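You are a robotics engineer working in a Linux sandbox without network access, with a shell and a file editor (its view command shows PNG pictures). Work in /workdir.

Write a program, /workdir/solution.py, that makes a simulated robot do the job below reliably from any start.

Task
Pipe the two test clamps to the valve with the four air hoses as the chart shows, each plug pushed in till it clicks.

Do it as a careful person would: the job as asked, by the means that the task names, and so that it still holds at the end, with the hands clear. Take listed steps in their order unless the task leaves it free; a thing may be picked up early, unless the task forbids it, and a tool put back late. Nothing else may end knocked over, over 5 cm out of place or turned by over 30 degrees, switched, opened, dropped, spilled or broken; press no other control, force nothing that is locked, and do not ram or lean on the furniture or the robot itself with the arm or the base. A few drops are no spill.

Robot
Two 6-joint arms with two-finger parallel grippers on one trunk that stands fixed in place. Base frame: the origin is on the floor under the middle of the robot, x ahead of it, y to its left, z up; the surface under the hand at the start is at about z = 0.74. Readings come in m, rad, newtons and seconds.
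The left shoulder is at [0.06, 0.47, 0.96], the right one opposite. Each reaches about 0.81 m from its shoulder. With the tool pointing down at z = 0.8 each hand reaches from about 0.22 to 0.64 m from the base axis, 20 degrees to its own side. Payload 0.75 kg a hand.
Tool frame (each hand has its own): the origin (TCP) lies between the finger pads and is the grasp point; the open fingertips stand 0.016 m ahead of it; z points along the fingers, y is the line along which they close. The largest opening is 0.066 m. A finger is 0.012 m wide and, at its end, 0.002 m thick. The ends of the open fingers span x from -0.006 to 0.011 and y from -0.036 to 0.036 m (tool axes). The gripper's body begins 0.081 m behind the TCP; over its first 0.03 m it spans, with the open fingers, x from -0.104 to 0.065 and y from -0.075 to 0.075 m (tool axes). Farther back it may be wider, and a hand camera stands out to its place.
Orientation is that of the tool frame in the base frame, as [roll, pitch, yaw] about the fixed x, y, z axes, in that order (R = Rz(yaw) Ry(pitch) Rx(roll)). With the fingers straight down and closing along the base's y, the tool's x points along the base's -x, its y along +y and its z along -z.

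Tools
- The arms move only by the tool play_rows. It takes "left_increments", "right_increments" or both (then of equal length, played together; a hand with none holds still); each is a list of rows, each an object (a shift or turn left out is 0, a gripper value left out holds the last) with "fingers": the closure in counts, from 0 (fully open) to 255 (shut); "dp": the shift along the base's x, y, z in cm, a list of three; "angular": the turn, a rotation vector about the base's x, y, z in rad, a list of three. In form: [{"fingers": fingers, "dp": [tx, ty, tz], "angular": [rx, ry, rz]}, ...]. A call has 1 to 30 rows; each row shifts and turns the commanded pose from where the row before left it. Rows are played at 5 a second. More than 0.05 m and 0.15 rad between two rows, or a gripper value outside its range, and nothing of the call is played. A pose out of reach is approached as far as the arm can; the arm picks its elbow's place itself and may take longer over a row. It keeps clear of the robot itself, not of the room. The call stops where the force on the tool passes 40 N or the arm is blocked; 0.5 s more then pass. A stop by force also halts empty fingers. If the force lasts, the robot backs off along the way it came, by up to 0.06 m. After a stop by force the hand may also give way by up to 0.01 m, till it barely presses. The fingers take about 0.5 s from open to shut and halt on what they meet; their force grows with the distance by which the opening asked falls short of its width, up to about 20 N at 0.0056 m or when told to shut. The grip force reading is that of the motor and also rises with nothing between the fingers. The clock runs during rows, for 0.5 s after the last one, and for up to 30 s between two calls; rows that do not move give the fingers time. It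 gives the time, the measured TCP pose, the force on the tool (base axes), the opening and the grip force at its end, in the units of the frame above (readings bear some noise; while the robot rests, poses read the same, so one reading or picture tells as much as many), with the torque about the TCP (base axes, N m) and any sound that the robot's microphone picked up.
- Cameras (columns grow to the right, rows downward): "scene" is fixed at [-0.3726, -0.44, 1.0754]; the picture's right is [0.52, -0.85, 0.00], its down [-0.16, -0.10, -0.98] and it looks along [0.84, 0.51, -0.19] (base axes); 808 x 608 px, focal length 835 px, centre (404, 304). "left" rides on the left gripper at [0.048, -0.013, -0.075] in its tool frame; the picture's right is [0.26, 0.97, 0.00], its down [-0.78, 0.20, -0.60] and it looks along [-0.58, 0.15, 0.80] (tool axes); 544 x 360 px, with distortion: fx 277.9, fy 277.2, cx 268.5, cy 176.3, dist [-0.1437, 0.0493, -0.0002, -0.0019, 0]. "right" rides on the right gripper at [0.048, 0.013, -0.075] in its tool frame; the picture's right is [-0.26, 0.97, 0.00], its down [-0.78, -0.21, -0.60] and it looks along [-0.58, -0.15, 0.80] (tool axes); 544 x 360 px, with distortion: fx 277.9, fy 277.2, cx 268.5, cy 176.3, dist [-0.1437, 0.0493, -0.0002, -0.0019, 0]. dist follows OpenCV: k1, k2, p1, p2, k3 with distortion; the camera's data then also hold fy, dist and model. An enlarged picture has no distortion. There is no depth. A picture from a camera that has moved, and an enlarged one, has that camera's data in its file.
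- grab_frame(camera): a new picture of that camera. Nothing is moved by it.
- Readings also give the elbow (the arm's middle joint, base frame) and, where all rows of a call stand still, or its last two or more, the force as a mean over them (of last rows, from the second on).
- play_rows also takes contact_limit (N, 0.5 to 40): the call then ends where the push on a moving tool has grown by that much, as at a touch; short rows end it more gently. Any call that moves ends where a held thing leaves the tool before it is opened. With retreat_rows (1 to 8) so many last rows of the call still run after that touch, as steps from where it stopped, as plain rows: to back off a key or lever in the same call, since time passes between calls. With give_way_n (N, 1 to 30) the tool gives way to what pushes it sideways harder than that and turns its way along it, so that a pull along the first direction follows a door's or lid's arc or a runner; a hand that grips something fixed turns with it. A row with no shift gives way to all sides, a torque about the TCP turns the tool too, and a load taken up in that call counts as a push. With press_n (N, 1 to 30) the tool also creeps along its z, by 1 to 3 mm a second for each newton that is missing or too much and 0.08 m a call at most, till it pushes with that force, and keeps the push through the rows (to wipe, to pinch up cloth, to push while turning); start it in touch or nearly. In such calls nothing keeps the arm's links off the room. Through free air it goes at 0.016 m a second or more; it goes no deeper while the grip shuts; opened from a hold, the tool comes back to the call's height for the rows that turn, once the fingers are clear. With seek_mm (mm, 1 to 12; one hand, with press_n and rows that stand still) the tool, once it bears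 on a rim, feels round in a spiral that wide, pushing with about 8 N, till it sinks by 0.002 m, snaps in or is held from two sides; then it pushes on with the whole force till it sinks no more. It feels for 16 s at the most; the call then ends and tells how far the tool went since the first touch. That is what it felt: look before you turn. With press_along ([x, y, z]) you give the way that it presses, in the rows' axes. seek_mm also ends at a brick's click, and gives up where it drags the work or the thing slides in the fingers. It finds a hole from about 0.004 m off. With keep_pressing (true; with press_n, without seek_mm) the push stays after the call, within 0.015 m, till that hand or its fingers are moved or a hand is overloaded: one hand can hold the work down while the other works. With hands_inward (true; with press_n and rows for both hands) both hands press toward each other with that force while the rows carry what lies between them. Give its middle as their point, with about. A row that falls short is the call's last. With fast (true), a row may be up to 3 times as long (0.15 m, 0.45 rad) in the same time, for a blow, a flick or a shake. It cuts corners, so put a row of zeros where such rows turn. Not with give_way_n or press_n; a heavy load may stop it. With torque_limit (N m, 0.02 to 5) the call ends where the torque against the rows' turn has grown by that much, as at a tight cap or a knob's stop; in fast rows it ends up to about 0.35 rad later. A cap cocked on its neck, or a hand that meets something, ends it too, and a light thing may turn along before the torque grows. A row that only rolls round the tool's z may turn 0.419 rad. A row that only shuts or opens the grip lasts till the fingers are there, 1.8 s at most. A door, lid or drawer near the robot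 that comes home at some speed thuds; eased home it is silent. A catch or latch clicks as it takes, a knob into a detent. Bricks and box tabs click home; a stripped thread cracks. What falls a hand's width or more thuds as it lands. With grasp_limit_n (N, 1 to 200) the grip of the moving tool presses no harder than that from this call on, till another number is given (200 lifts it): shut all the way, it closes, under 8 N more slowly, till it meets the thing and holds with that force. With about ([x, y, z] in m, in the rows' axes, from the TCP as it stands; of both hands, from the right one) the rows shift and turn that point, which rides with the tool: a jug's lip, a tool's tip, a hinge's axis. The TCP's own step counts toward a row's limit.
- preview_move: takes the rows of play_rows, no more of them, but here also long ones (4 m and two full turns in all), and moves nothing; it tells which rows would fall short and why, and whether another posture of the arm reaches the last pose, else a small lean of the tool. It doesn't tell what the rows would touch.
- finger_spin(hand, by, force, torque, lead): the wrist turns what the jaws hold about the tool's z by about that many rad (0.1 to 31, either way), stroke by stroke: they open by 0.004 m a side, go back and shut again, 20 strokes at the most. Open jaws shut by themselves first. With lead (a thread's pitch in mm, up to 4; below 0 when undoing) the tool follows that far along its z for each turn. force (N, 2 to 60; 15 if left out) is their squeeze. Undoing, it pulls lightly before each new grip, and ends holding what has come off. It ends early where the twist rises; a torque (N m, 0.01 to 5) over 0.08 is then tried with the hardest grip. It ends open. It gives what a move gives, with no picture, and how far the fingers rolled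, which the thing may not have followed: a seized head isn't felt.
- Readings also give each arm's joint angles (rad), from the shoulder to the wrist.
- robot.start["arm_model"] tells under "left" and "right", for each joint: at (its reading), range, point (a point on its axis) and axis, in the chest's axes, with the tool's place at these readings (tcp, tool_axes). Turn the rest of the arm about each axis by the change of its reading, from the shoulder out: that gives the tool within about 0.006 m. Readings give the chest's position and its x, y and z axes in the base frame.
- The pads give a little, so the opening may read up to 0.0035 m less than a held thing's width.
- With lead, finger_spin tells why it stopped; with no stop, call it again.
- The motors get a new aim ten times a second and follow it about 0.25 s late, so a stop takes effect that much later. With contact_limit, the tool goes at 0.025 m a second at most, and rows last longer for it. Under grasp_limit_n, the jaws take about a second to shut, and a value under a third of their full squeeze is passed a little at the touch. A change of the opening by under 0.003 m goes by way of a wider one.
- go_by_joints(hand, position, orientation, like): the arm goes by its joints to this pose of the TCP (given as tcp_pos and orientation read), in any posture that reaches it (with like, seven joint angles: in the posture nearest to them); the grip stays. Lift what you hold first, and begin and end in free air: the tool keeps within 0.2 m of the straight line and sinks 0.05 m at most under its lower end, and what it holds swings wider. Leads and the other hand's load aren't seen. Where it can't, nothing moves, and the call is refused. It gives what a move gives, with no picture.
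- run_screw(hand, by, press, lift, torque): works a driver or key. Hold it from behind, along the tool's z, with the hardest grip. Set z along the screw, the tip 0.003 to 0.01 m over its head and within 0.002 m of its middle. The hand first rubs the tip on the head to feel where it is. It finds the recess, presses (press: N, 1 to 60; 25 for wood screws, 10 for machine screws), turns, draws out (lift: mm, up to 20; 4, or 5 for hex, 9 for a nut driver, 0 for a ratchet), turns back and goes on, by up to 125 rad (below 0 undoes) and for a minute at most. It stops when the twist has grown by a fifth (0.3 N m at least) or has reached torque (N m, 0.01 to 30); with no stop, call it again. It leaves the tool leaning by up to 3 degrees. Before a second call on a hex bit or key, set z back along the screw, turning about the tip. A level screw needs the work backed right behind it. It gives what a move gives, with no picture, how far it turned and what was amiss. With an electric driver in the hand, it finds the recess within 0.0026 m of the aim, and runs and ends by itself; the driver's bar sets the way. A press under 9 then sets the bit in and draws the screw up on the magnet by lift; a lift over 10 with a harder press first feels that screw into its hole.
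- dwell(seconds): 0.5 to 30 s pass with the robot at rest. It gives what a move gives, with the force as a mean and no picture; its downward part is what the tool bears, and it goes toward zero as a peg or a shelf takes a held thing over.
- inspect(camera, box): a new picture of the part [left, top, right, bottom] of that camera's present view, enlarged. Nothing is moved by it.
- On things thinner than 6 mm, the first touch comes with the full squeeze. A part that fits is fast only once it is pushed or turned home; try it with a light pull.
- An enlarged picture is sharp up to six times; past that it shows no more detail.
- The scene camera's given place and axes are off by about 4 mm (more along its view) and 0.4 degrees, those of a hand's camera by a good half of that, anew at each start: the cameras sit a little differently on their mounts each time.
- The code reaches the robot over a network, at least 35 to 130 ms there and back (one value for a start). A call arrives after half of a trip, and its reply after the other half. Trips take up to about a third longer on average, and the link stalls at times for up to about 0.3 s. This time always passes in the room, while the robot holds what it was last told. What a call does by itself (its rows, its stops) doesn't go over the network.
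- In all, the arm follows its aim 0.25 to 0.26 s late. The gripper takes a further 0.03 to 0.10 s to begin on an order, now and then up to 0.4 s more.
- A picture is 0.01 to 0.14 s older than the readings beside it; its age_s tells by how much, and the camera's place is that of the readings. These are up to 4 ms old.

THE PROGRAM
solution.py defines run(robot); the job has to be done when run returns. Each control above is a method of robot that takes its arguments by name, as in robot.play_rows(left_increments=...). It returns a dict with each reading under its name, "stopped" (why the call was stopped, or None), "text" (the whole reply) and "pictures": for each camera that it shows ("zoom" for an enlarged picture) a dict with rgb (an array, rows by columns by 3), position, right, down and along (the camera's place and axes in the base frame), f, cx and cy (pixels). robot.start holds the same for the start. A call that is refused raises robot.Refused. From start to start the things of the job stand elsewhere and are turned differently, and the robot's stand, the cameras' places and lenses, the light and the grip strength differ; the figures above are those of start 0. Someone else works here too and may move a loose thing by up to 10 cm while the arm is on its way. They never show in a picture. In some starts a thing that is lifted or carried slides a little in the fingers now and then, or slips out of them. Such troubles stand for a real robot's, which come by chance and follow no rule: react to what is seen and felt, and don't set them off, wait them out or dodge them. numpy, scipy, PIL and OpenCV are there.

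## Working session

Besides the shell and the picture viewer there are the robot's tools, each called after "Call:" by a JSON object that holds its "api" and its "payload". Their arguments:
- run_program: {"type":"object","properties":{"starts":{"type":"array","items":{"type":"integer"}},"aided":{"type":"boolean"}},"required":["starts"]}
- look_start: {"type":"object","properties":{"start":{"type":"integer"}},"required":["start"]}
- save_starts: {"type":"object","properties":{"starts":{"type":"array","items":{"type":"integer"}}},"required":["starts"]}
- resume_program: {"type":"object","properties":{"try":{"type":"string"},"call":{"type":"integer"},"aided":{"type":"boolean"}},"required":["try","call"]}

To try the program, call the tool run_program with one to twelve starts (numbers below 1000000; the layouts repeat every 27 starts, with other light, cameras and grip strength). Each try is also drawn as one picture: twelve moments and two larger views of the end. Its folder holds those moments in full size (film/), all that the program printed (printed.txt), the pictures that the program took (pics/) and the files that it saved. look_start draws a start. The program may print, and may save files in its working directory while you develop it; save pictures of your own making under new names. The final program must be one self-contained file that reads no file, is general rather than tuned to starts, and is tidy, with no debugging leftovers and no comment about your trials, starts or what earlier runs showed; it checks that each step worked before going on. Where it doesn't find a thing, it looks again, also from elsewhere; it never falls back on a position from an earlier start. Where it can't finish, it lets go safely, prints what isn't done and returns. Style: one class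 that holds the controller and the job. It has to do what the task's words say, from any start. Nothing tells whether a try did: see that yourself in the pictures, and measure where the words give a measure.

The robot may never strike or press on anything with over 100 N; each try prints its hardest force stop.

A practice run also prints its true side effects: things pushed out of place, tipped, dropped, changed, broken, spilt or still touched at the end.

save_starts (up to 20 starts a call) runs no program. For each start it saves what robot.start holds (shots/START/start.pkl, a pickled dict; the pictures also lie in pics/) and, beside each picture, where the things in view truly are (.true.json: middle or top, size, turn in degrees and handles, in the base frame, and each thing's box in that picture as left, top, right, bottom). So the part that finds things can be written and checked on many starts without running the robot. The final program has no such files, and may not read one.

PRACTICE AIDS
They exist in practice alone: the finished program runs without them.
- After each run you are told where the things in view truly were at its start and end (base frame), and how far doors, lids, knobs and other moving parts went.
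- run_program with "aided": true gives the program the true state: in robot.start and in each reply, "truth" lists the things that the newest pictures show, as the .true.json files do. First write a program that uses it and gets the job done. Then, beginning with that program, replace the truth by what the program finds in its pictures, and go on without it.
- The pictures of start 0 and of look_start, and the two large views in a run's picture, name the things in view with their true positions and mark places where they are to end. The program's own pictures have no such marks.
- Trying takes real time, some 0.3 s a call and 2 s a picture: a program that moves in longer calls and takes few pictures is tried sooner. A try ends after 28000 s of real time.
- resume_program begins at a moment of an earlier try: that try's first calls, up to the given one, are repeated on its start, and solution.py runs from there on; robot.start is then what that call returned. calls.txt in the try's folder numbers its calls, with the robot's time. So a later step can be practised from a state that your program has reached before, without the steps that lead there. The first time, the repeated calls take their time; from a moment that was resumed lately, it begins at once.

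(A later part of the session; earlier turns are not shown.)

View /workdir/tmp/p1.png

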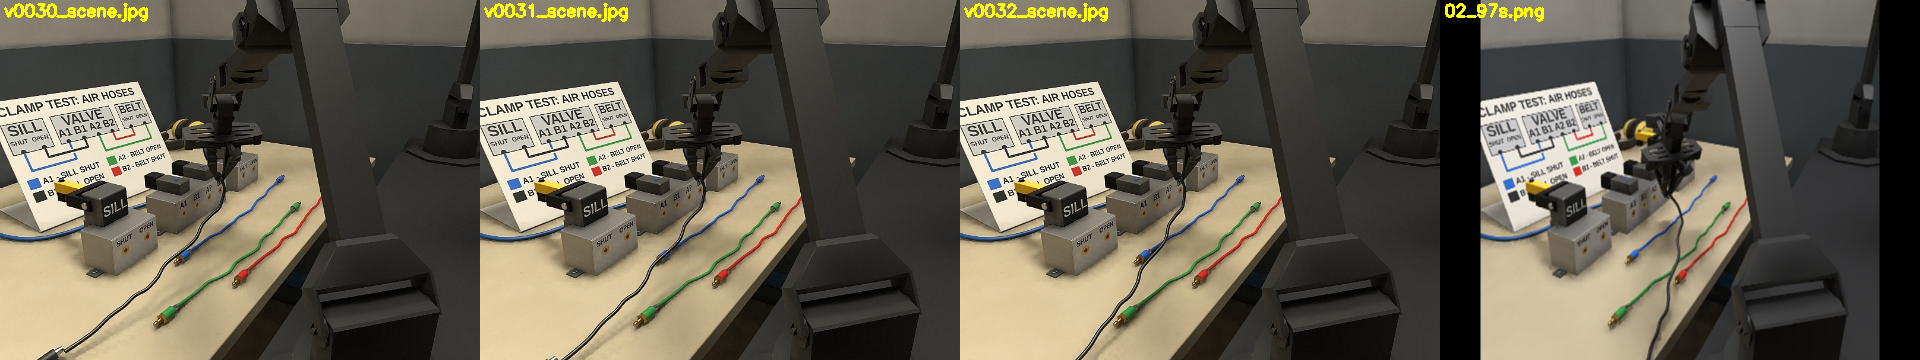

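```bash
cd /workdir; ls; wc -l prog.py; sed -n 1,330p prog.py
```

```text
__pycache__
dev
pics
prog.py
runs
shots
solution.py
src
start0
tmp
1029 prog.py
"""Pipes the two test clamps to the valve with the four air hoses.

Lengths are in metres. All places are in the rig's frame: its origin is on the bench under the
middle of the row of ports, x goes into the ports, y to the left and z up. A pose is
[x, y, z, heading, tilt, roll], the angles in degrees; a held plug points along the heading.
"""
from itertools import combinations, product
from types import SimpleNamespace

import cv2
import numpy as np
from scipy import ndimage
from scipy.optimize import least_squares
from scipy.spatial import cKDTree
from scipy.spatial.transform import Rotation

# The chart: each hose's port on the valve and on its clamp, the inner loops first.
CHART = {"black": ("B1", "SILL OPEN"), "red": ("B2", "BELT SHUT"),
         "blue": ("A1", "SILL SHUT"), "green": ("A2", "BELT OPEN")}
# Hues as seen against the bench: the direction in log-chroma and the strength at which they begin.
HUES = {"red": (3, 0.18), "brass": (-72, 0.06), "green": (-157, 0.08), "blue": (132, 0.17)}

# The rig: its ports, and its blocks as (front, y, half width, height).
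PORTS = {name: np.array([0, y, 0.040]) for name, y in [
    ("SILL SHUT", 0.255), ("SILL OPEN", 0.195), ("A1", 0.075), ("B1", 0.025),
    ("A2", -0.025), ("B2", -0.075), ("BELT SHUT", -0.195), ("BELT OPEN", -0.255)]}
ROW = np.array(list(PORTS.values()))
BLOCKS = [(0, 0, 0.1, 0.075), (0.005, 0.05, 0.015, 0.1), (0, 0.225, 0.055, 0.075),
          (0.035, 0.225, 0.035, 0.135), (0.015, 0.15, 0.15, 0.012)]
PORT_RADIUS, PORT_BORE = 0.0097, 0.0053
BENCH_HEIGHT = 0.74
STAND_FRONT, STAND_HEIGHT = 0.2, 0.09
GRID = np.stack(np.meshgrid(np.arange(-0.32, 0.1, 0.001), np.arange(-0.62, 0.62, 0.001),
                            [0.005], indexing="ij"), -1)[:, :, 0].astype(np.float32)

# A plug, from the middle of its sleeve towards its tip: (material, [(length, radius), ...]).
PLUG = [("other", [(-0.04, 0.0033), (-0.0205, 0.0033)]),
        ("other", [(-0.0205, 0.0037), (-0.011, 0.0055)]),
        ("sleeve", [(-0.011, 0.0066), (-0.0102, 0.0074), (0.0102, 0.0074), (0.011, 0.0068)]),
        ("brass", [(0.011, 0.007), (0.0175, 0.007)]),
        ("brass", [(0.0175, 0.0035), (0.0285, 0.0035), (0.031, 0.0025), (0.032, 0.0005)])]
MATERIALS = ["other", "sleeve", "brass"]
EDGE_NOISE = 1.0
ENTERED, SEATED = 0.005, 0.0145
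NOSE, SLEEVE_RADIUS, HOSE_RADIUS, HOSE_LENGTH = 0.032, 0.0075, 0.0033, 0.465

# The arm: the half width of each joint's friction band (rad) and its stiffness (N m/rad).
JOINTS = [0, 1, 3, 4, 5, 6]
PLAY = np.array([0.002, 0.019, 0.008, 0, 0, 0])
STIFFNESS = np.array([140, 320, 290, 76, 220, 200])
WRIST, REACH, FULL_REACH = 0.2, 0.575, 0.595
FINGERS_DOWN = np.diag([-1.0, 1.0, -1.0])
FINGERTIP, FINGER_SLOPE, FULL_OPENING = 0.016, 0.35, 0.066
GRIPPER = np.array(
    [(x * (0.006 + FINGER_SLOPE * d), y * (0.014 + 0.5 * d), FINGERTIP - d)
     for d in np.arange(0.004, 0.07, 0.008) for x in (-1, 0, 1) for y in (-1, 1)]
    + [(x, y, -0.08) for x in np.linspace(-0.035, 0.035, 5) for y in np.linspace(-0.075, 0.075, 11)]
    + [(x, y, z) for x, z in ((0.065, -0.07), (-0.06, -0.1), (-0.104, -0.1)) for y in (-0.02, 0, 0.02)])
TILT = 20

# Poses of the left hand (mirrored for the right one) and the picture rows that are enlarged.
ROW_VIEW = np.array([-0.22, 0.10, 0.29, -15, 35, 0])
PORT_VIEWS = np.array([[-0.16, 0.26, 0.19, 0, 20, 0], [-0.15, 0.06, 0.15, 0, 20, 0],
                       [-0.16, 0.10, 0.19, 35, 15, 0], [-0.15, 0.30, 0.17, -50, 15, 0]])
WATCH = np.array([-0.09, 0.25, 0.49, 90, -35, -5])
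ELSEWHERE = np.array([[0, 0, 0, 0, 0, 0], [0.02, 0.05, 0, 0, 0, 0], [-0.04, -0.03, 0, 0, 0, 0]])
LOOKOUT = np.array([-0.2, 0.2, 0.45, 90, -52, 0])
DRAWING = np.array([[-0.1, 0.5, 0.08, 90, 30, 0], [-0.09, 0.6, 0.22, 90, 50, 0], [-0.07, 0.6, 0.38, 90, 62, 0]])
HANGING = np.array([-0.04, 0.45, 0.5, 90, 55, 0])
LAYING = np.array([[-0.03, 0.38, 0.5, -85, 40, 0], [-0.035, 0.32, 0.45, -85, 40, 0], [-0.05, 0.19, 0.36, -80, 32, 0],
                   [-0.06, 0.08, 0.24, -65, 25, 0], [-0.07, 0.01, 0.14, -40, 20, 0], [-0.075, 0, 0.06, 0, 20, 0]])
SET_ASIDE = np.array([-0.1, 0.03, 0.025, -90, TILT, 0])
WHOLE, HALVES, HOVER, SLIT = (0, 360), [(0, 205), (155, 360)], (0, 180), (100, 250)
# Where the plug is aimed, push after push, from where the port is seen (to the arm's side, up).
AIMS = np.array([[0, 0, 0], [0, 0, 1.5], [0, -1.2, -0.7], [0, 1.2, -0.7]]) / 1000
ROUNDS = 30


def turn(vector):
    return Rotation.from_rotvec(vector).as_matrix()


def turn_between(a, b):
    return Rotation.from_matrix(b @ a.T).as_rotvec()


def tool_axes(pose):
    heading, tilt, roll = np.asarray(pose, float)[..., 3:].T
    angles = np.stack([heading, roll, -tilt], -1)
    return Rotation.from_euler("ZXY", angles, degrees=True).as_matrix() @ FINGERS_DOWN


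def shifted(pose, shift):
    return np.concatenate([pose[..., :3] + shift, pose[..., 3:]], -1)


def drawn_back(pose, distance):
    return shifted(pose, -distance * tool_axes(pose)[..., 2])


def wrap(angle, about=0):
    return (angle - about + 180) % 360 - 180 + about


def along(heading):
    return np.stack([np.cos(np.radians(heading)), np.sin(np.radians(heading))], -1)


def heading_of(vector):
    return np.degrees(np.arctan2(vector[..., 1], vector[..., 0]))


def length(vector):
    return np.linalg.norm(vector, axis=-1)


def sample(image, points):
    """The values of a top-view image at these places."""
    cells = np.rint((points[..., :2] - GRID[0, 0, :2]) * 1000).astype(int)
    cells = np.clip(cells, 0, np.array(image.shape) - 1)
    return image[cells[..., 0], cells[..., 1]]


def blur(image, sigma):
    return cv2.GaussianBlur(image.astype(np.float32), (0, 0), sigma)


def shade(tint, name):
    """How clearly (0 to 1) each log-chroma value has the named hue."""
    direction, faint = HUES[name]
    tint = tint * np.exp(-1j * np.radians(direction))
    return np.clip((tint.real - abs(tint.imag) - faint) / 0.24, 0, 1).astype(np.float32)


def greyness(tint):
    """How clearly (0 to 1) each log-chroma value is neutral, unlike a shadow on the bench."""
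    tint = blur(tint.real, 1) + 1j * blur(tint.imag, 1)
    return np.clip(1.9 - abs(tint - (-0.04 + 0.12j)) / 0.09, 0, 1)


def disc(size):
    return cv2.getStructuringElement(cv2.MORPH_ELLIPSE, (size, size))


def solid(mask, size, speck=25):
    """The mask with its highlights filled in and its specks left out."""
    mask = cv2.morphologyEx(mask.astype(np.uint8), cv2.MORPH_CLOSE, disc(size))
    _, labels, stats, _ = cv2.connectedComponentsWithStats(mask)
    return (stats[:, cv2.CC_STAT_AREA] > speck)[labels] & (mask > 0)


def project(view, points):
    seen = (points - view.place) @ (view.axes @ view.lens.T)
    return seen[..., :2] / np.maximum(seen[..., 2:], 1e-3)


def rays(view, pixels):
    return np.insert(pixels, 2, 1, axis=-1) @ (view.axes @ np.linalg.inv(view.lens)).T


def unproject(view, pixels, height):
    ray = rays(view, pixels)
    return view.place + ray * (height - view.place[2]) / np.minimum(ray[..., 2:], -1e-3)


def past_fingers(view, ray, margin):
    """Which of these lines of sight pass over the fingertips or between the fingers."""
    x, y, z = np.moveaxis(ray @ view.tool, -1, 0)
    eye = view.arm.eye
    half_width = 0.006 + FINGER_SLOPE * (FINGERTIP - eye[2])
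    tip = (FINGERTIP - eye[2]) / np.maximum(z, 1e-6)
    enter = (eye[0] - half_width) / np.maximum(-x - FINGER_SLOPE * z, 1e-6)
    leave = np.minimum(tip, (eye[0] + half_width) / np.maximum(FINGER_SLOPE * z - x, 1e-6))
    widest = np.maximum(abs(eye[1] + enter * y), abs(eye[1] + leave * y))
    return (eye[0] + tip * x > 0.011 + margin) | (widest < view.gap / 2 - margin)


def plug_parts(centre, axis):
    """A plug as convex parts: (material, points)."""
    across = np.cross(axis, [0, 0, 1]) / np.hypot(axis[0], axis[1])
    rim = along(np.arange(0, 360, 15)) @ [across, np.cross(axis, across)]
    return [(material, np.concatenate([centre + s * axis + r * rim for s, r in rings]))
            for material, rings in PLUG]


def plug_axis(layout):
    """The direction of a held plug in the tool's frame."""
    tilt, skew = np.radians(layout[3:5])
    return np.array([-np.cos(tilt), skew, np.sin(tilt)])


def port_parts(centre):
    corners = np.insert(along(np.arange(30, 390, 60)), 0, 0, axis=1)
    return [("brass", centre + PORT_RADIUS * corners), ("other", centre + PORT_BORE * corners - [1e-4, 0, 0])]


def outline(view, parts):
    """Points on the visible borders of the materials, as blends of the parts' points.

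    Gives their blends, their outward normals in the picture and their materials.
    """
    pixels = project(view, np.concatenate([points for _, points in parts]))
    firsts = np.cumsum([0] + [len(points) for _, points in parts])
    drawing = np.zeros(view.light.shape, np.uint8)
    blends, normals, materials = [], [], []
    for index in np.argsort([-length(points.mean(0) - view.place) for _, points in parts]):
        material, own = MATERIALS.index(parts[index][0]), pixels[firsts[index]:firsts[index + 1]]
        hull = firsts[index] + cv2.convexHull(own.astype(np.float32), returnPoints=False).ravel()
        cv2.fillConvexPoly(drawing, np.rint(pixels[hull]).astype(np.int32), material)
        for a, b in zip(hull, np.roll(hull, -1)):
            side = pixels[b] - pixels[a]
            count = int(length(side) / 2) + 1
            for share, sign in product((np.arange(count) + 0.5) / count, (1, -1)):
                blends.append(np.bincount([a, b], [1 - share, share], len(pixels)))
                normals.append(sign * side[::-1] * [1, -1] / length(side))
    blends, normals = np.array(blends), np.array(normals)
    inside, outside = (ndimage.map_coordinates(drawing, (blends @ pixels + reach * normals).T[::-1], order=0, cval=9)
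                       for reach in (-2, 2))
    visible = (inside != outside) & (inside > 0) & (np.maximum(inside, outside) < 9)
    return blends[visible], normals[visible], inside[visible]


def fit_outline(view, maps, parts_of, x, expected, spread):
    """The parameters, near the expected ones, at which the parts' outlines lie on the materials' edges.

    Also gives the share of the outline that was found.
    """
    def pixels_of(x):
        return project(view, np.concatenate([points for _, points in parts_of(x)]))

    scale = view.lens[0, 0] / length(parts_of(x)[0][1].mean(0) - view.place)
    maps = np.stack([blur(maps[name], 0.7) for name in MATERIALS[1:]])
    for reach in scale * np.geomspace(0.004, 0.0005, 14):
        blends, normals, materials = outline(view, parts_of(x))
        points = blends @ pixels_of(x)
        offsets = np.linspace(-2, 2, 33) * reach
        columns, rows = np.moveaxis(points[:, None] + offsets[:, None] * normals[:, None], -1, 0)
        profiles = ndimage.map_coordinates(maps, [materials[:, None] - 1 + 0 * rows, rows, columns], order=1, mode="nearest")
        drops = np.maximum(-np.gradient(profiles, axis=1), 0) * np.exp(-(offsets / reach) ** 2 / 2)
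        misses = drops ** 2 @ offsets / ((drops ** 2).sum(1) + 1e-9)
        trust = np.clip(drops.sum(1) * 3 - 0.3, 0, 1) / (1 + (2 * misses / reach) ** 2)
        slopes = np.array([((blends @ pixels_of(x + step) - points) * normals).sum(1)
                           for step in np.diag(spread) / 100]) * 100
        weighted = slopes * trust / (EDGE_NOISE * reach) ** 2
        x = x + spread * np.linalg.solve(weighted @ slopes.T + np.eye(len(x)), weighted @ misses + (expected - x) / spread)
    return x, trust.mean()


class Piping:
    def __init__(self, robot):
        self.robot = robot
        self.reply = robot.start
        self.origin, self.frame = np.array([0.49, 0, BENCH_HEIGHT]), np.eye(3)
        self.arms = [self.make_arm("left", 1), self.make_arm("right", -1)]
        self.sightings = []
        self.edge = -0.3
        self.fitted = set()
        self.tries = dict.fromkeys(CHART, 0)
        self.tried_spots = []
        self.heard = ""
        self.heights = self.obstacles()

    def obstacles(self, margin=0.004):
        """The height of the rig and its fitted plugs over each place on the bench."""
        blocks = [(front, side * y, half_width, height) for front, y, half_width, height in BLOCKS for side in (1, -1)]
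        blocks += [(-0.04, PORTS[name][1], SLEEVE_RADIUS, PORTS[name][2] + SLEEVE_RADIUS) for name in self.fitted]
        return np.max([(height + margin) * (GRID[..., 0] > front - margin) * (abs(GRID[..., 1] - y) < half_width + margin)
                       for front, y, half_width, height in blocks], axis=0)

    # ---- The arms ----

    def make_arm(self, name, side):
        model, camera = self.reply["arm_model"][name], self.reply["pictures"][name]
        chest = np.array(self.reply["chest position"])
        axes = np.array(model["axis"])[JOINTS]
        tcp, tool = self.reading(name)
        arm = SimpleNamespace(
            name=name, side=side, mirror=np.array([1, side, 1, side, 1, side]),
            rest=np.array(model["at"])[JOINTS], points=np.array(model["point"])[JOINTS] + chest,
            axes=axes / length(axes)[:, None], tcp=model["tcp"] + chest,
            tool=Rotation.from_matrix(np.transpose(model["tool_axes"])).as_matrix(),
            eye=(camera["position"] - tcp) @ tool,
            eye_axes=tool.T @ np.c_[camera["right"], camera["down"], camera["along"]],
            limits=(np.array(model["range"])[JOINTS] + [0.1, -0.1]).T,
            offset=np.zeros(6), sag=np.zeros(6), bench=0.07 - 0.17j,
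            bias=np.array([0, -0.0005 * side, 0.0008]), put_down=None)
        self.read(arm)
        arm.aim = arm.q
        return arm

    def reading(self, name):
        turned = Rotation.from_euler("xyz", self.reply[name + "_orientation"])
        return np.array(self.reply[name + "_tcp_pos"]), turned.as_matrix()

    def read(self, arm):
        coarse = np.array(self.reply[arm.name + "_joint angles"])[JOINTS]
        arm.q = self.inverse(arm, *self.reading(arm.name), coarse)
        arm.gap = self.reply[arm.name + "_finger_gap"]
        arm.force = np.array(self.reply[arm.name + "_contact_force"]) @ self.frame

    @staticmethod
    def forward(arm, q):
        """The tool's place, axes and Jacobian in the base frame."""
        R, shift, axes, points = np.eye(3), np.zeros(3), [], []
        for axis, point, step in zip(arm.axes, arm.points, turn(arm.axes * (q - arm.rest)[:, None])):
            axes.append(R @ axis)
            points.append(R @ point + shift)
            shift = shift + R @ (point - step @ point)
            R = R @ step
        tcp = R @ arm.tcp + shift
        return tcp, R @ arm.tool, np.hstack([np.cross(axes, tcp - np.array(points)), axes]).T

    def inverse(self, arm, tcp, tool, q):
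        for _ in range(30):
            p, R, J = self.forward(arm, q)
            error = np.r_[tcp - p, turn_between(R, tool)]
            if abs(error).max() < 1e-6:
                break
            step = np.linalg.solve(J.T @ J + 1e-6 * np.eye(6), J.T @ error)
            q = q + step * min(1, 0.4 / abs(step).max())
        return q

    def hand(self, arm, q):
        """The tool's true place and axes at these joint readings."""
        p, R, _ = self.forward(arm, q + arm.offset)
        return (p - self.origin) @ self.frame, self.frame.T @ R

    def joints(self, arm, pose, q):
        """The joint readings, near q, at which the tool truly has this pose."""
        place, axes = self.origin + self.frame @ pose[:3], self.frame @ tool_axes(pose)
```

```bash
cd /workdir; sed -n 330,700p prog.py
```

```text
        place, axes = self.origin + self.frame @ pose[:3], self.frame @ tool_axes(pose)
        return self.inverse(arm, place, axes, q + arm.offset) - arm.offset

    def pose(self, arm):
        p, R = self.hand(arm, arm.q)
        heading, roll, tilt = Rotation.from_matrix(R @ FINGERS_DOWN).as_euler("ZXY", degrees=True)
        return self.unwound(arm, np.r_[p, heading, -tilt, roll])

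    def to_wrist(self, arm, poses):
        return drawn_back(poses, WRIST)[..., :3] - (arm.points[1] - self.origin) @ self.frame

    def unwound(self, arm, pose):
        """The pose with its heading counted so that the wrist stays within its range."""
        return np.r_[pose[:3], wrap(pose[3], heading_of(self.to_wrist(arm, pose))), pose[4:]]

    def overreach(self, arm, poses):
        """How far the poses lie beyond the arm's reach; a degree of twist counts as 1 mm."""
        wrist = self.to_wrist(arm, poses)
        twist = abs(wrap(poses[..., 3] - heading_of(wrist)))
        return np.max([length(wrist) - REACH, 0.19 - length(wrist), (twist - 150) / 1000], axis=0)

    def within_reach(self, arm, pose):
        wrist = self.to_wrist(arm, pose)
        return shifted(pose, wrist * (min(1, FULL_REACH / length(wrist)) - 1))

    def collides(self, poses):
        points = poses[..., None, :3] + GRIPPER @ np.swapaxes(tool_axes(poses), -1, -2)
        heights = np.maximum(sample(self.heights, points), STAND_HEIGHT * (points[..., 0] < STAND_FRONT - self.origin[0]))
        return ((heights > 0) & (points[..., 2] < heights)).any(-1)

    def listen(self, reply):
        self.heard += "".join(line for line in reply["text"].splitlines() if "heard" in line)
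        return reply

    def send(self, arm, rows):
        self.reply = self.listen(self.robot.play_rows(**{arm.name + "_increments": rows}))
        for each in self.arms:
            self.read(each)
        if self.reply["stopped"]:
            arm.aim = arm.q
            raise RuntimeError(f"the {arm.name} arm was stopped: {self.reply['stopped']}")
        if "out of reach" in self.reply["text"]:
            arm.aim = arm.q + arm.sag
            raise RuntimeError(f"the {arm.name} arm fell short")

    def aim(self, arm, aims):
        """Leads the commanded pose through these joint angles."""
        rows, last = [], self.forward(arm, arm.aim)
        for aim in aims:
            now = self.forward(arm, aim)
            shift, twist = now[0] - last[0], turn_between(last[1], now[1])
            count = int(max(length(shift) / 0.04, length(twist) / 0.14)) + 1
            rows += [{"dp": list(100 * shift / count), "angular": list(twist / count)}] * count
            last = now
        arm.aim = aims[-1]
        for first in range(0, len(rows), 30):
            self.send(arm, rows[first:first + 30])

    def move(self, arm, *goals, pace=0.025, learn=True):
        """Goes through the poses; each joint is led by its friction band and its sag."""
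        path = [self.pose(arm)]
        for goal in goals:
            way = self.unwound(arm, goal) - path[-1]
            count = int(max(length(way[:3]) / pace, abs(way[3:]).max() / 7)) + 1
            path += list(np.linspace(path[-1], path[-1] + way, count + 1)[1:])
        q = before = arm.q
        lead, aims = np.clip(arm.aim - arm.q - arm.sag, -PLAY, PLAY), []
        for pose in path[1:]:
            step = np.clip(self.joints(arm, self.within_reach(arm, pose), q), *arm.limits) - q
            q = q + step
            lead = lead + (PLAY * np.sign(step) - lead) * np.minimum(abs(step) / 0.001, 1)
            aims.append(q + arm.sag + lead)
        self.aim(arm, aims)
        if learn:
            lag = arm.aim - arm.q
            sag = np.where(abs(arm.q - before) > 0.002, lag - lead, np.clip(arm.sag, lag - PLAY, lag + PLAY))
            arm.sag = np.clip(arm.sag + (sag - arm.sag) * 0.6, -0.09, 0.09)

    def advance(self, arm, line, step, learn=True):
        """Steps along a line parallel to x, far enough that neither shoulder nor elbow has to turn back."""
        here = np.r_[self.pose(arm)[0], line[1:]]
        q = self.joints(arm, here, arm.q)
        rates = (self.joints(arm, shifted(here, [0.001, 0, 0]), q) - q) / 0.001
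        ahead = np.clip(((arm.q - q) / rates)[1:3].max(), 0, 0.003)
        self.move(arm, shifted(here, [ahead + step, 0, 0]), learn=learn)

    def press(self, arm, line, force):
        """Presses along a line parallel to x: towards the rig, or away from it with a force below 0."""
        q = self.joints(arm, np.r_[self.pose(arm)[0] + 0.001 * np.sign(force), line[1:]], arm.q)
        J, inwards = self.forward(arm, q)[2], np.r_[self.frame[:, 0], 0, 0, 0]
        lead = PLAY * np.clip(np.linalg.solve(J, inwards) * 2, -1, 1) * np.sign(force)
        self.aim(arm, [q + arm.sag + lead + force * inwards @ J / STIFFNESS])

    def park(self, arm, variant=0):
        """Lifts the hand clear, to where its camera overlooks this arm's half of the bench."""
        too_far = max(self.origin[0] - 0.47, 0)
        pose = (WATCH + ELSEWHERE[variant % len(ELSEWHERE)] - too_far * np.array([1, 0, 0, 0, 0, 110])) * arm.mirror
        pose[1] -= self.origin[1]
        if length(self.pose(arm)[:3] - pose[:3]) > 0.02:
            self.move(arm, pose, pace=0.035)

    def set_fingers(self, arm, opening):
        self.send(arm, [{"fingers": max(int(round(255 * (1 - opening / FULL_OPENING))), 0)}])

    # ---- Finding the rig ----

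    def picture(self, arm, rows):
        half = (rows[1] - rows[0]) * 272 // 360
        box = [272 - half, rows[0], 272 + half, rows[1]]
        data = self.listen(self.robot.inspect(camera=arm.name, box=box))["pictures"]["zoom"]
        tool = np.c_[data["right"], data["down"], data["along"]] @ arm.eye_axes.T
        tool = Rotation.from_matrix(tool).as_matrix()
        red, green, blue = np.moveaxis(np.log(blur(data["rgb"], 0.6) + 10), -1, 0)
        return self.locate(SimpleNamespace(
            arm=arm, gap=arm.gap, q=self.inverse(arm, data["position"] - tool @ arm.eye, tool, arm.q),
            light=(red + green + blue) / 3, tint=red - green + 1j * (blue - green) - arm.bench,
            lens=np.array([[data["f"], 0, data["cx"]], [0, data["f"], data["cy"]], [0, 0, 1]])))

    def locate(self, view):
        view.tcp, view.tool = self.hand(view.arm, view.q)
        view.place, view.axes = view.tcp + view.tool @ view.arm.eye, view.tool @ view.arm.eye_axes
        return view

    @staticmethod
    def brass_spots(view):
        """The pixels at the middle of all brass things of about a port's size."""
        brass = ndimage.binary_fill_holes(solid(shade(view.tint, "brass") > 0, 5, 6))
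        _, _, stats, pixels = cv2.connectedComponentsWithStats(brass.astype(np.uint8))
        distance = length(unproject(view, pixels, ROW[0, 2]) - view.place)
        size = np.sqrt(stats[:, cv2.CC_STAT_AREA]) * distance / view.lens[0, 0]
        return pixels[(size > 0.004) & (size < 0.022) & (distance < 0.8)]

    def match_row(self, view):
        """Picks out the row of ports by its spacing."""
        pixels = self.brass_spots(view)
        spots, row = unproject(view, pixels, ROW[0, 2]) @ [1, 1j, 0], ROW @ [1, 1j, 0]
        best, match = 5.2, None
        for first, second, (a, b) in product(spots, spots, combinations(row, 2)):
            scale = (second - first) / (b - a)
            if abs(scale - 1) < 0.4:
                misses = abs(first + scale * (row[:, None] - a) - spots) / 0.012
                score = np.maximum(1 - misses.min(1) ** 2, 0).sum()
                if score > best:
                    hit = misses.min(1) < 1
                    best, match = score, (view, ROW[hit], pixels[misses.argmin(1)[hit]])
        return match

    def match_near(self, view):
        """Pairs each port with the brass spot where it is expected."""
        pixels = self.brass_spots(view)
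        misses = length(unproject(view, pixels, ROW[0, 2]) - ROW[:, None])
        clear = past_fingers(view, ROW - view.place, 0.002)
        inside = (abs(project(view, ROW) / view.light.shape[::-1] - 0.5) < 0.475).all(1)
        hit = ((misses < 0.02).sum(1) == 1) & clear & inside
        return (view, ROW[hit], pixels[misses[hit].argmin(1)]) if hit.any() else None

    def calibrate(self):
        """Fits the rig's place and the offsets of the joint readings to all sightings of ports."""
        def misfit(x):
            self.origin, self.frame = x[:3].copy(), turn([0, 0, x[3]])
            for arm, offset in zip(self.arms, x[4:].reshape(2, 6)):
                arm.offset = offset.copy()
            misses = [(project(self.locate(view), places) - pixels).ravel() / view.lens[0, 0] / 0.008
                      for view, places, pixels in self.sightings]
            return np.concatenate(misses + [x[4:] / 0.03, [(x[2] - BENCH_HEIGHT) / 0.002]])

        yaw = np.radians(heading_of(self.frame[:, 0]))
        start = np.r_[self.origin, yaw, self.arms[0].offset, self.arms[1].offset]
        misfit(least_squares(misfit, start, loss="soft_l1", f_scale=2, x_scale=0.02).x)

    def balance_white(self, view):
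        """Notes the bench's colour as this camera shows it, unless the bench is overexposed."""
        seen, flat = self.visible(view)
        seen &= GRID[..., 0] > -0.2
        if np.median(flat(view.light)[seen]) < np.log(240):
            view.arm.bench += np.median(flat(view.tint.real)[seen]) + 1j * np.median(flat(view.tint.imag)[seen])

    def find_edge(self, view):
        seen, flat = self.visible(self.locate(view))
        light = np.ma.median(np.ma.array(flat(view.light), mask=~seen), axis=1)
        x = GRID[:, 0, 0]
        level = np.ma.median(light[(x > -0.15) & (x < -0.03)])
        self.edge = x[np.ma.filled(light < level - 0.25, False) & (x < -0.15)].max(initial=self.edge)

    def find_rig(self):
        for arm in self.arms:
            self.set_fingers(arm, FULL_OPENING)
            self.park(arm)
            from_above = self.picture(arm, WHOLE)
            self.balance_white(from_above)
            for tilt in (0, -8, 8, -16, 16):
                self.move(arm, (ROW_VIEW + [0, 0, 0, 0, tilt, 0]) * arm.mirror)
                match = self.match_row(self.picture(arm, WHOLE))
                if match:
                    break
            else:
                raise RuntimeError(f"the {arm.name} camera does not find the ports")
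            self.sightings.append(match)
            self.calibrate()
            for pose in PORT_VIEWS:
                self.move(arm, pose * arm.mirror)
                match = self.match_near(self.picture(arm, WHOLE))
                if match:
                    self.sightings.append(match)
                    self.calibrate()
            self.find_edge(from_above)
            self.park(arm)

    # ---- Finding the hoses ----

    def visible(self, view):
        """What of the bench the picture shows, and a function that turns a picture into a top view."""
        pixels = project(view, GRID).astype(np.float32)

        def flat(image):
            return cv2.remap(image.astype(np.float32), pixels, None, cv2.INTER_LINEAR)

        seen = (flat(np.ones(view.light.shape)) > 0.99) & (GRID[..., 0] > self.edge)
        ray = GRID[seen] - view.place
        clear = past_fingers(view, ray, 0.003) & (length(ray) < 0.73)
        for height in (0.005, 0.025, 0.045, 0.075, 0.1, 0.135):
            if height < view.place[2]:
                clear &= sample(self.heights, view.place + ray * (view.place[2] - height) / -ray[:, 2:]) < height
        seen[seen] = clear
        return seen, flat

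    def top_view(self, view):
        """Adds to a picture what of the bench it shows, and a mask of each material on it."""
        view.seen, flat = self.visible(view)
        view.masks = {name: solid(view.seen & (flat(shade(view.tint, name)) > 0.3), 3) for name in HUES}
        coloured = ndimage.binary_dilation(np.any(list(view.masks.values()), axis=0))
        light = flat(view.light)
        dark = cv2.morphologyEx(light * view.seen, cv2.MORPH_CLOSE, disc(33)) - light > 0.5
        view.masks["black"] = solid(view.seen & ~coloured & dark & (flat(greyness(view.tint)) > 0.5), 7)
        view.plugs = [plug for colour in CHART for plug in self.find_plugs(view.masks, colour)]
        for plug in view.plugs:
            forwards, sideways = ((GRID[..., :2] - plug.place[:2]) @ along(plug.heading + angle) for angle in (0, 90))
            ferrule = (abs(forwards + 0.016) < 0.009) & (abs(sideways) < 0.006)
            view.masks["black"] = solid(view.masks["black"] & ~ferrule, 1)
            view.masks[plug.colour] |= ferrule & (abs(sideways) < 0.004)
        return view

    def survey(self, views):
        """The masks and plugs on the bench, each place taken from the picture that shows most around it."""
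        views = [self.top_view(view) for view in views]
        margins = [cv2.distanceTransform(view.seen.astype(np.uint8), cv2.DIST_L2, 3) for view in views]
        source = np.argmax(margins, axis=0)
        masks = {name: np.choose(source, [view.masks[name] for view in views]) for name in views[0].masks}
        found = [(sample(margin, plug.place), plug) for view, margin in zip(views, margins) for plug in view.plugs]
        plugs = []
        for _, plug in sorted(found, key=lambda pair: -pair[0]):
            if all(other.colour != plug.colour or length(plug.place - other.place) > 0.035 for other in plugs):
                plugs.append(plug)
        return SimpleNamespace(masks=masks, plugs=sorted(plugs, key=lambda plug: -plug.score))

    def find_plugs(self, masks, colour):
        """Sleeves of this colour with brass at one end."""
        sleeves = blur(masks[colour], 4.5)
        peaks = (sleeves > 0.62) & (sleeves == cv2.dilate(sleeves, np.ones((21, 21))))
        headings = np.arange(-180, 180, 4)
        axes = np.stack([along(headings), along(headings + 90)], 1)
        nudges = np.array(list(product(range(-6, 7, 2), repeat=2))) / 1000
        plugs = []
        for peak in GRID[peaks][:, :2]:
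            def share(image, lengths, widths):
                points = np.array(list(product(lengths, widths))) / 1000 @ axes
                return sample(image, peak + nudges[:, None, None] + points).mean(-1)

            sleeve = share(masks[colour], (-9, -5, 0, 5, 9), (-5, -2, 2, 5))
            brass = share(masks["brass"], (13, 16, 19, 22, 25, 28), (-2, 0, 2))
            flanks = share(masks[colour], (-18, -8, 0, 8), (-10, 10))
            score = sleeve + brass - flanks / 2
            best = np.unravel_index(score.argmax(), score.shape)
            if sleeve[best] > 0.55 and brass[best] > 0.25:
                plugs.append(SimpleNamespace(colour=colour, place=np.r_[peak + nudges[best[0]], SLEEVE_RADIUS],
                                             heading=headings[best[1]], radius=SLEEVE_RADIUS, score=score[best]))
        return plugs

    def scene(self, bench, colour):
        """The loose plugs and straight bits of one hose, and the clutter around them."""
        own, anchors = bench.masks[colour], self.ports_fitted(colour)
        others = np.any([mask for name, mask in bench.masks.items() if name != colour], axis=0)
        plugs = [plug for plug in bench.plugs if plug.colour == colour][:2 - len(anchors)]
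        bits, points = [], GRID[own][:, :2]
        tree = cKDTree(points)
        for seed in points[np.unique(np.rint(points / 0.012), axis=0, return_index=True)[1]]:
            centre = points[tree.query_ball_point(seed, 0.012)].mean(0)
            near = points[tree.query_ball_point(centre, 0.012)]
            if (len(near) > 60 and all(length(centre - plug.place[:2]) > 0.032 for plug in plugs)
                    and all(length(centre - anchor[:2]) > 0.15 for anchor in anchors)):
                spread, directions = np.linalg.eigh(np.cov(near.T))
                if spread[0] < 0.003 ** 2 and spread[1] > 0.0055 ** 2:
                    bits.append(SimpleNamespace(place=np.r_[near.mean(0), HOSE_RADIUS],
                                                heading=heading_of(directions[:, 1]), radius=HOSE_RADIUS))
        return SimpleNamespace(colour=colour, arm=self.arm_for(colour), anchors=anchors, plugs=plugs, bits=bits,
                               own=own, others=others)

    def overview(self, variant):
        """The whole bench as both hands see it from above."""
        for arm in self.arms:
            self.park(arm, variant)
        return self.survey([self.picture(arm, rows) for arm in self.arms for rows in HALVES])

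    def ports_fitted(self, colour):
        return [PORTS[name] for name in CHART[colour] if name in self.fitted]

    def arm_for(self, colour):
        return self.arms[int(PORTS[CHART[colour][1]][1] < 0)]

    @staticmethod
    def lies_under(masks, colour, other):
        """Whether a hose is in more pieces than the other where they meet. Black is too faint to tell by."""
        def pieces(a, b):
            labels = ndimage.label(masks[a], np.ones((3, 3)))[0]
            count = len(np.unique(labels[masks[a] & ndimage.binary_dilation(masks[b], disc(9))]))
            return 1.5 if a == "black" and count else count

        return pieces(colour, other) > pieces(other, colour)

    @staticmethod
    def loose_end(scene):
        """Where the loose plug nearest to its arm lies, or would lie if the hose went on straight."""
        ends = [plug.place for plug in scene.plugs]
        known = scene.anchors + ends
        if len(known) < 2 and scene.bits:
            start = known[0] if known else min((bit.place for bit in scene.bits), key=lambda p: scene.arm.side * p[1])
            last = max(scene.bits, key=lambda bit: length(bit.place - start))
            way, onwards = (last.place - start)[:2], along(last.heading)
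            hidden = max(HOSE_LENGTH - length(way), 0.03)
            ends.append(last.place + np.r_[hidden * onwards * np.sign(onwards @ way), 0])
        return max(ends, key=lambda end: scene.arm.side * end[1] - max(-0.25 - end[0], 0) * 9, default=None)

    @staticmethod
    def material_maps(view, colour):
        if colour == "black":
            sleeve = np.clip((np.percentile(view.light, 90) - view.light - 0.4) / 1.0, 0, 1)
            sleeve = sleeve * greyness(view.tint)
        else:
            sleeve = shade(view.tint, colour)
        return {"sleeve": sleeve, "brass": shade(view.tint, "brass")}

    def measure_lying(self, view, plug):
        """Refines the place and heading of a plug from close by."""
        def parts(x):
            return plug_parts(np.r_[x[:2], SLEEVE_RADIUS], np.r_[along(x[2]), 0])

        start = np.r_[plug.place[:2] - 0.006 * along(plug.heading), plug.heading]
        x, _ = fit_outline(view, self.material_maps(view, plug.colour), parts, start, start, np.array([0.005, 0.005, 8]))
        plug.place[:2], plug.heading = x[:2], x[2]

    # ---- Picking up and towing ----

    def grips(self, arm, scene, spots, to_insert):
        """All ways for this arm to take hold at these spots, the best first."""
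        if to_insert:
            ways = np.array(list(product([0], [TILT], [0, -8, 8, -15, 15])))
        else:
            ways = np.array(list(product([0, 180], [0, TILT], [0, -10, 10, -20, 20])))
        grips, things = [], scene.own | scene.others
        for spot in spots:
            forward, sideways = along(spot.heading), along(spot.heading + 90)
            beyond = np.arange(0.003, 0.0135, 0.001)
            offsets = np.multiply.outer([1, -1], spot.radius + beyond)[..., None, None] * sideways
            taken = sample(things, spot.place[:2] + offsets + np.linspace(-0.008, 0.008, 9)[:, None] * forward)
            room = np.where(taken.mean(-1) > 0.2, beyond, beyond[-1]).min(-1)
            fingers = spot.radius + np.minimum(room / 2 - 0.0017, 0.005)
            crowding = np.clip((0.009 - room) / 0.006, 0, 1).sum() * 3

            poses = np.c_[np.zeros((len(ways), 3)), ways + [spot.heading, 0, 0]]
            axes = tool_axes(poses)
            height = spot.place[2] - spot.radius + (abs(axes[:, 2]) @ [0.006, fingers.mean(), FINGERTIP])
```

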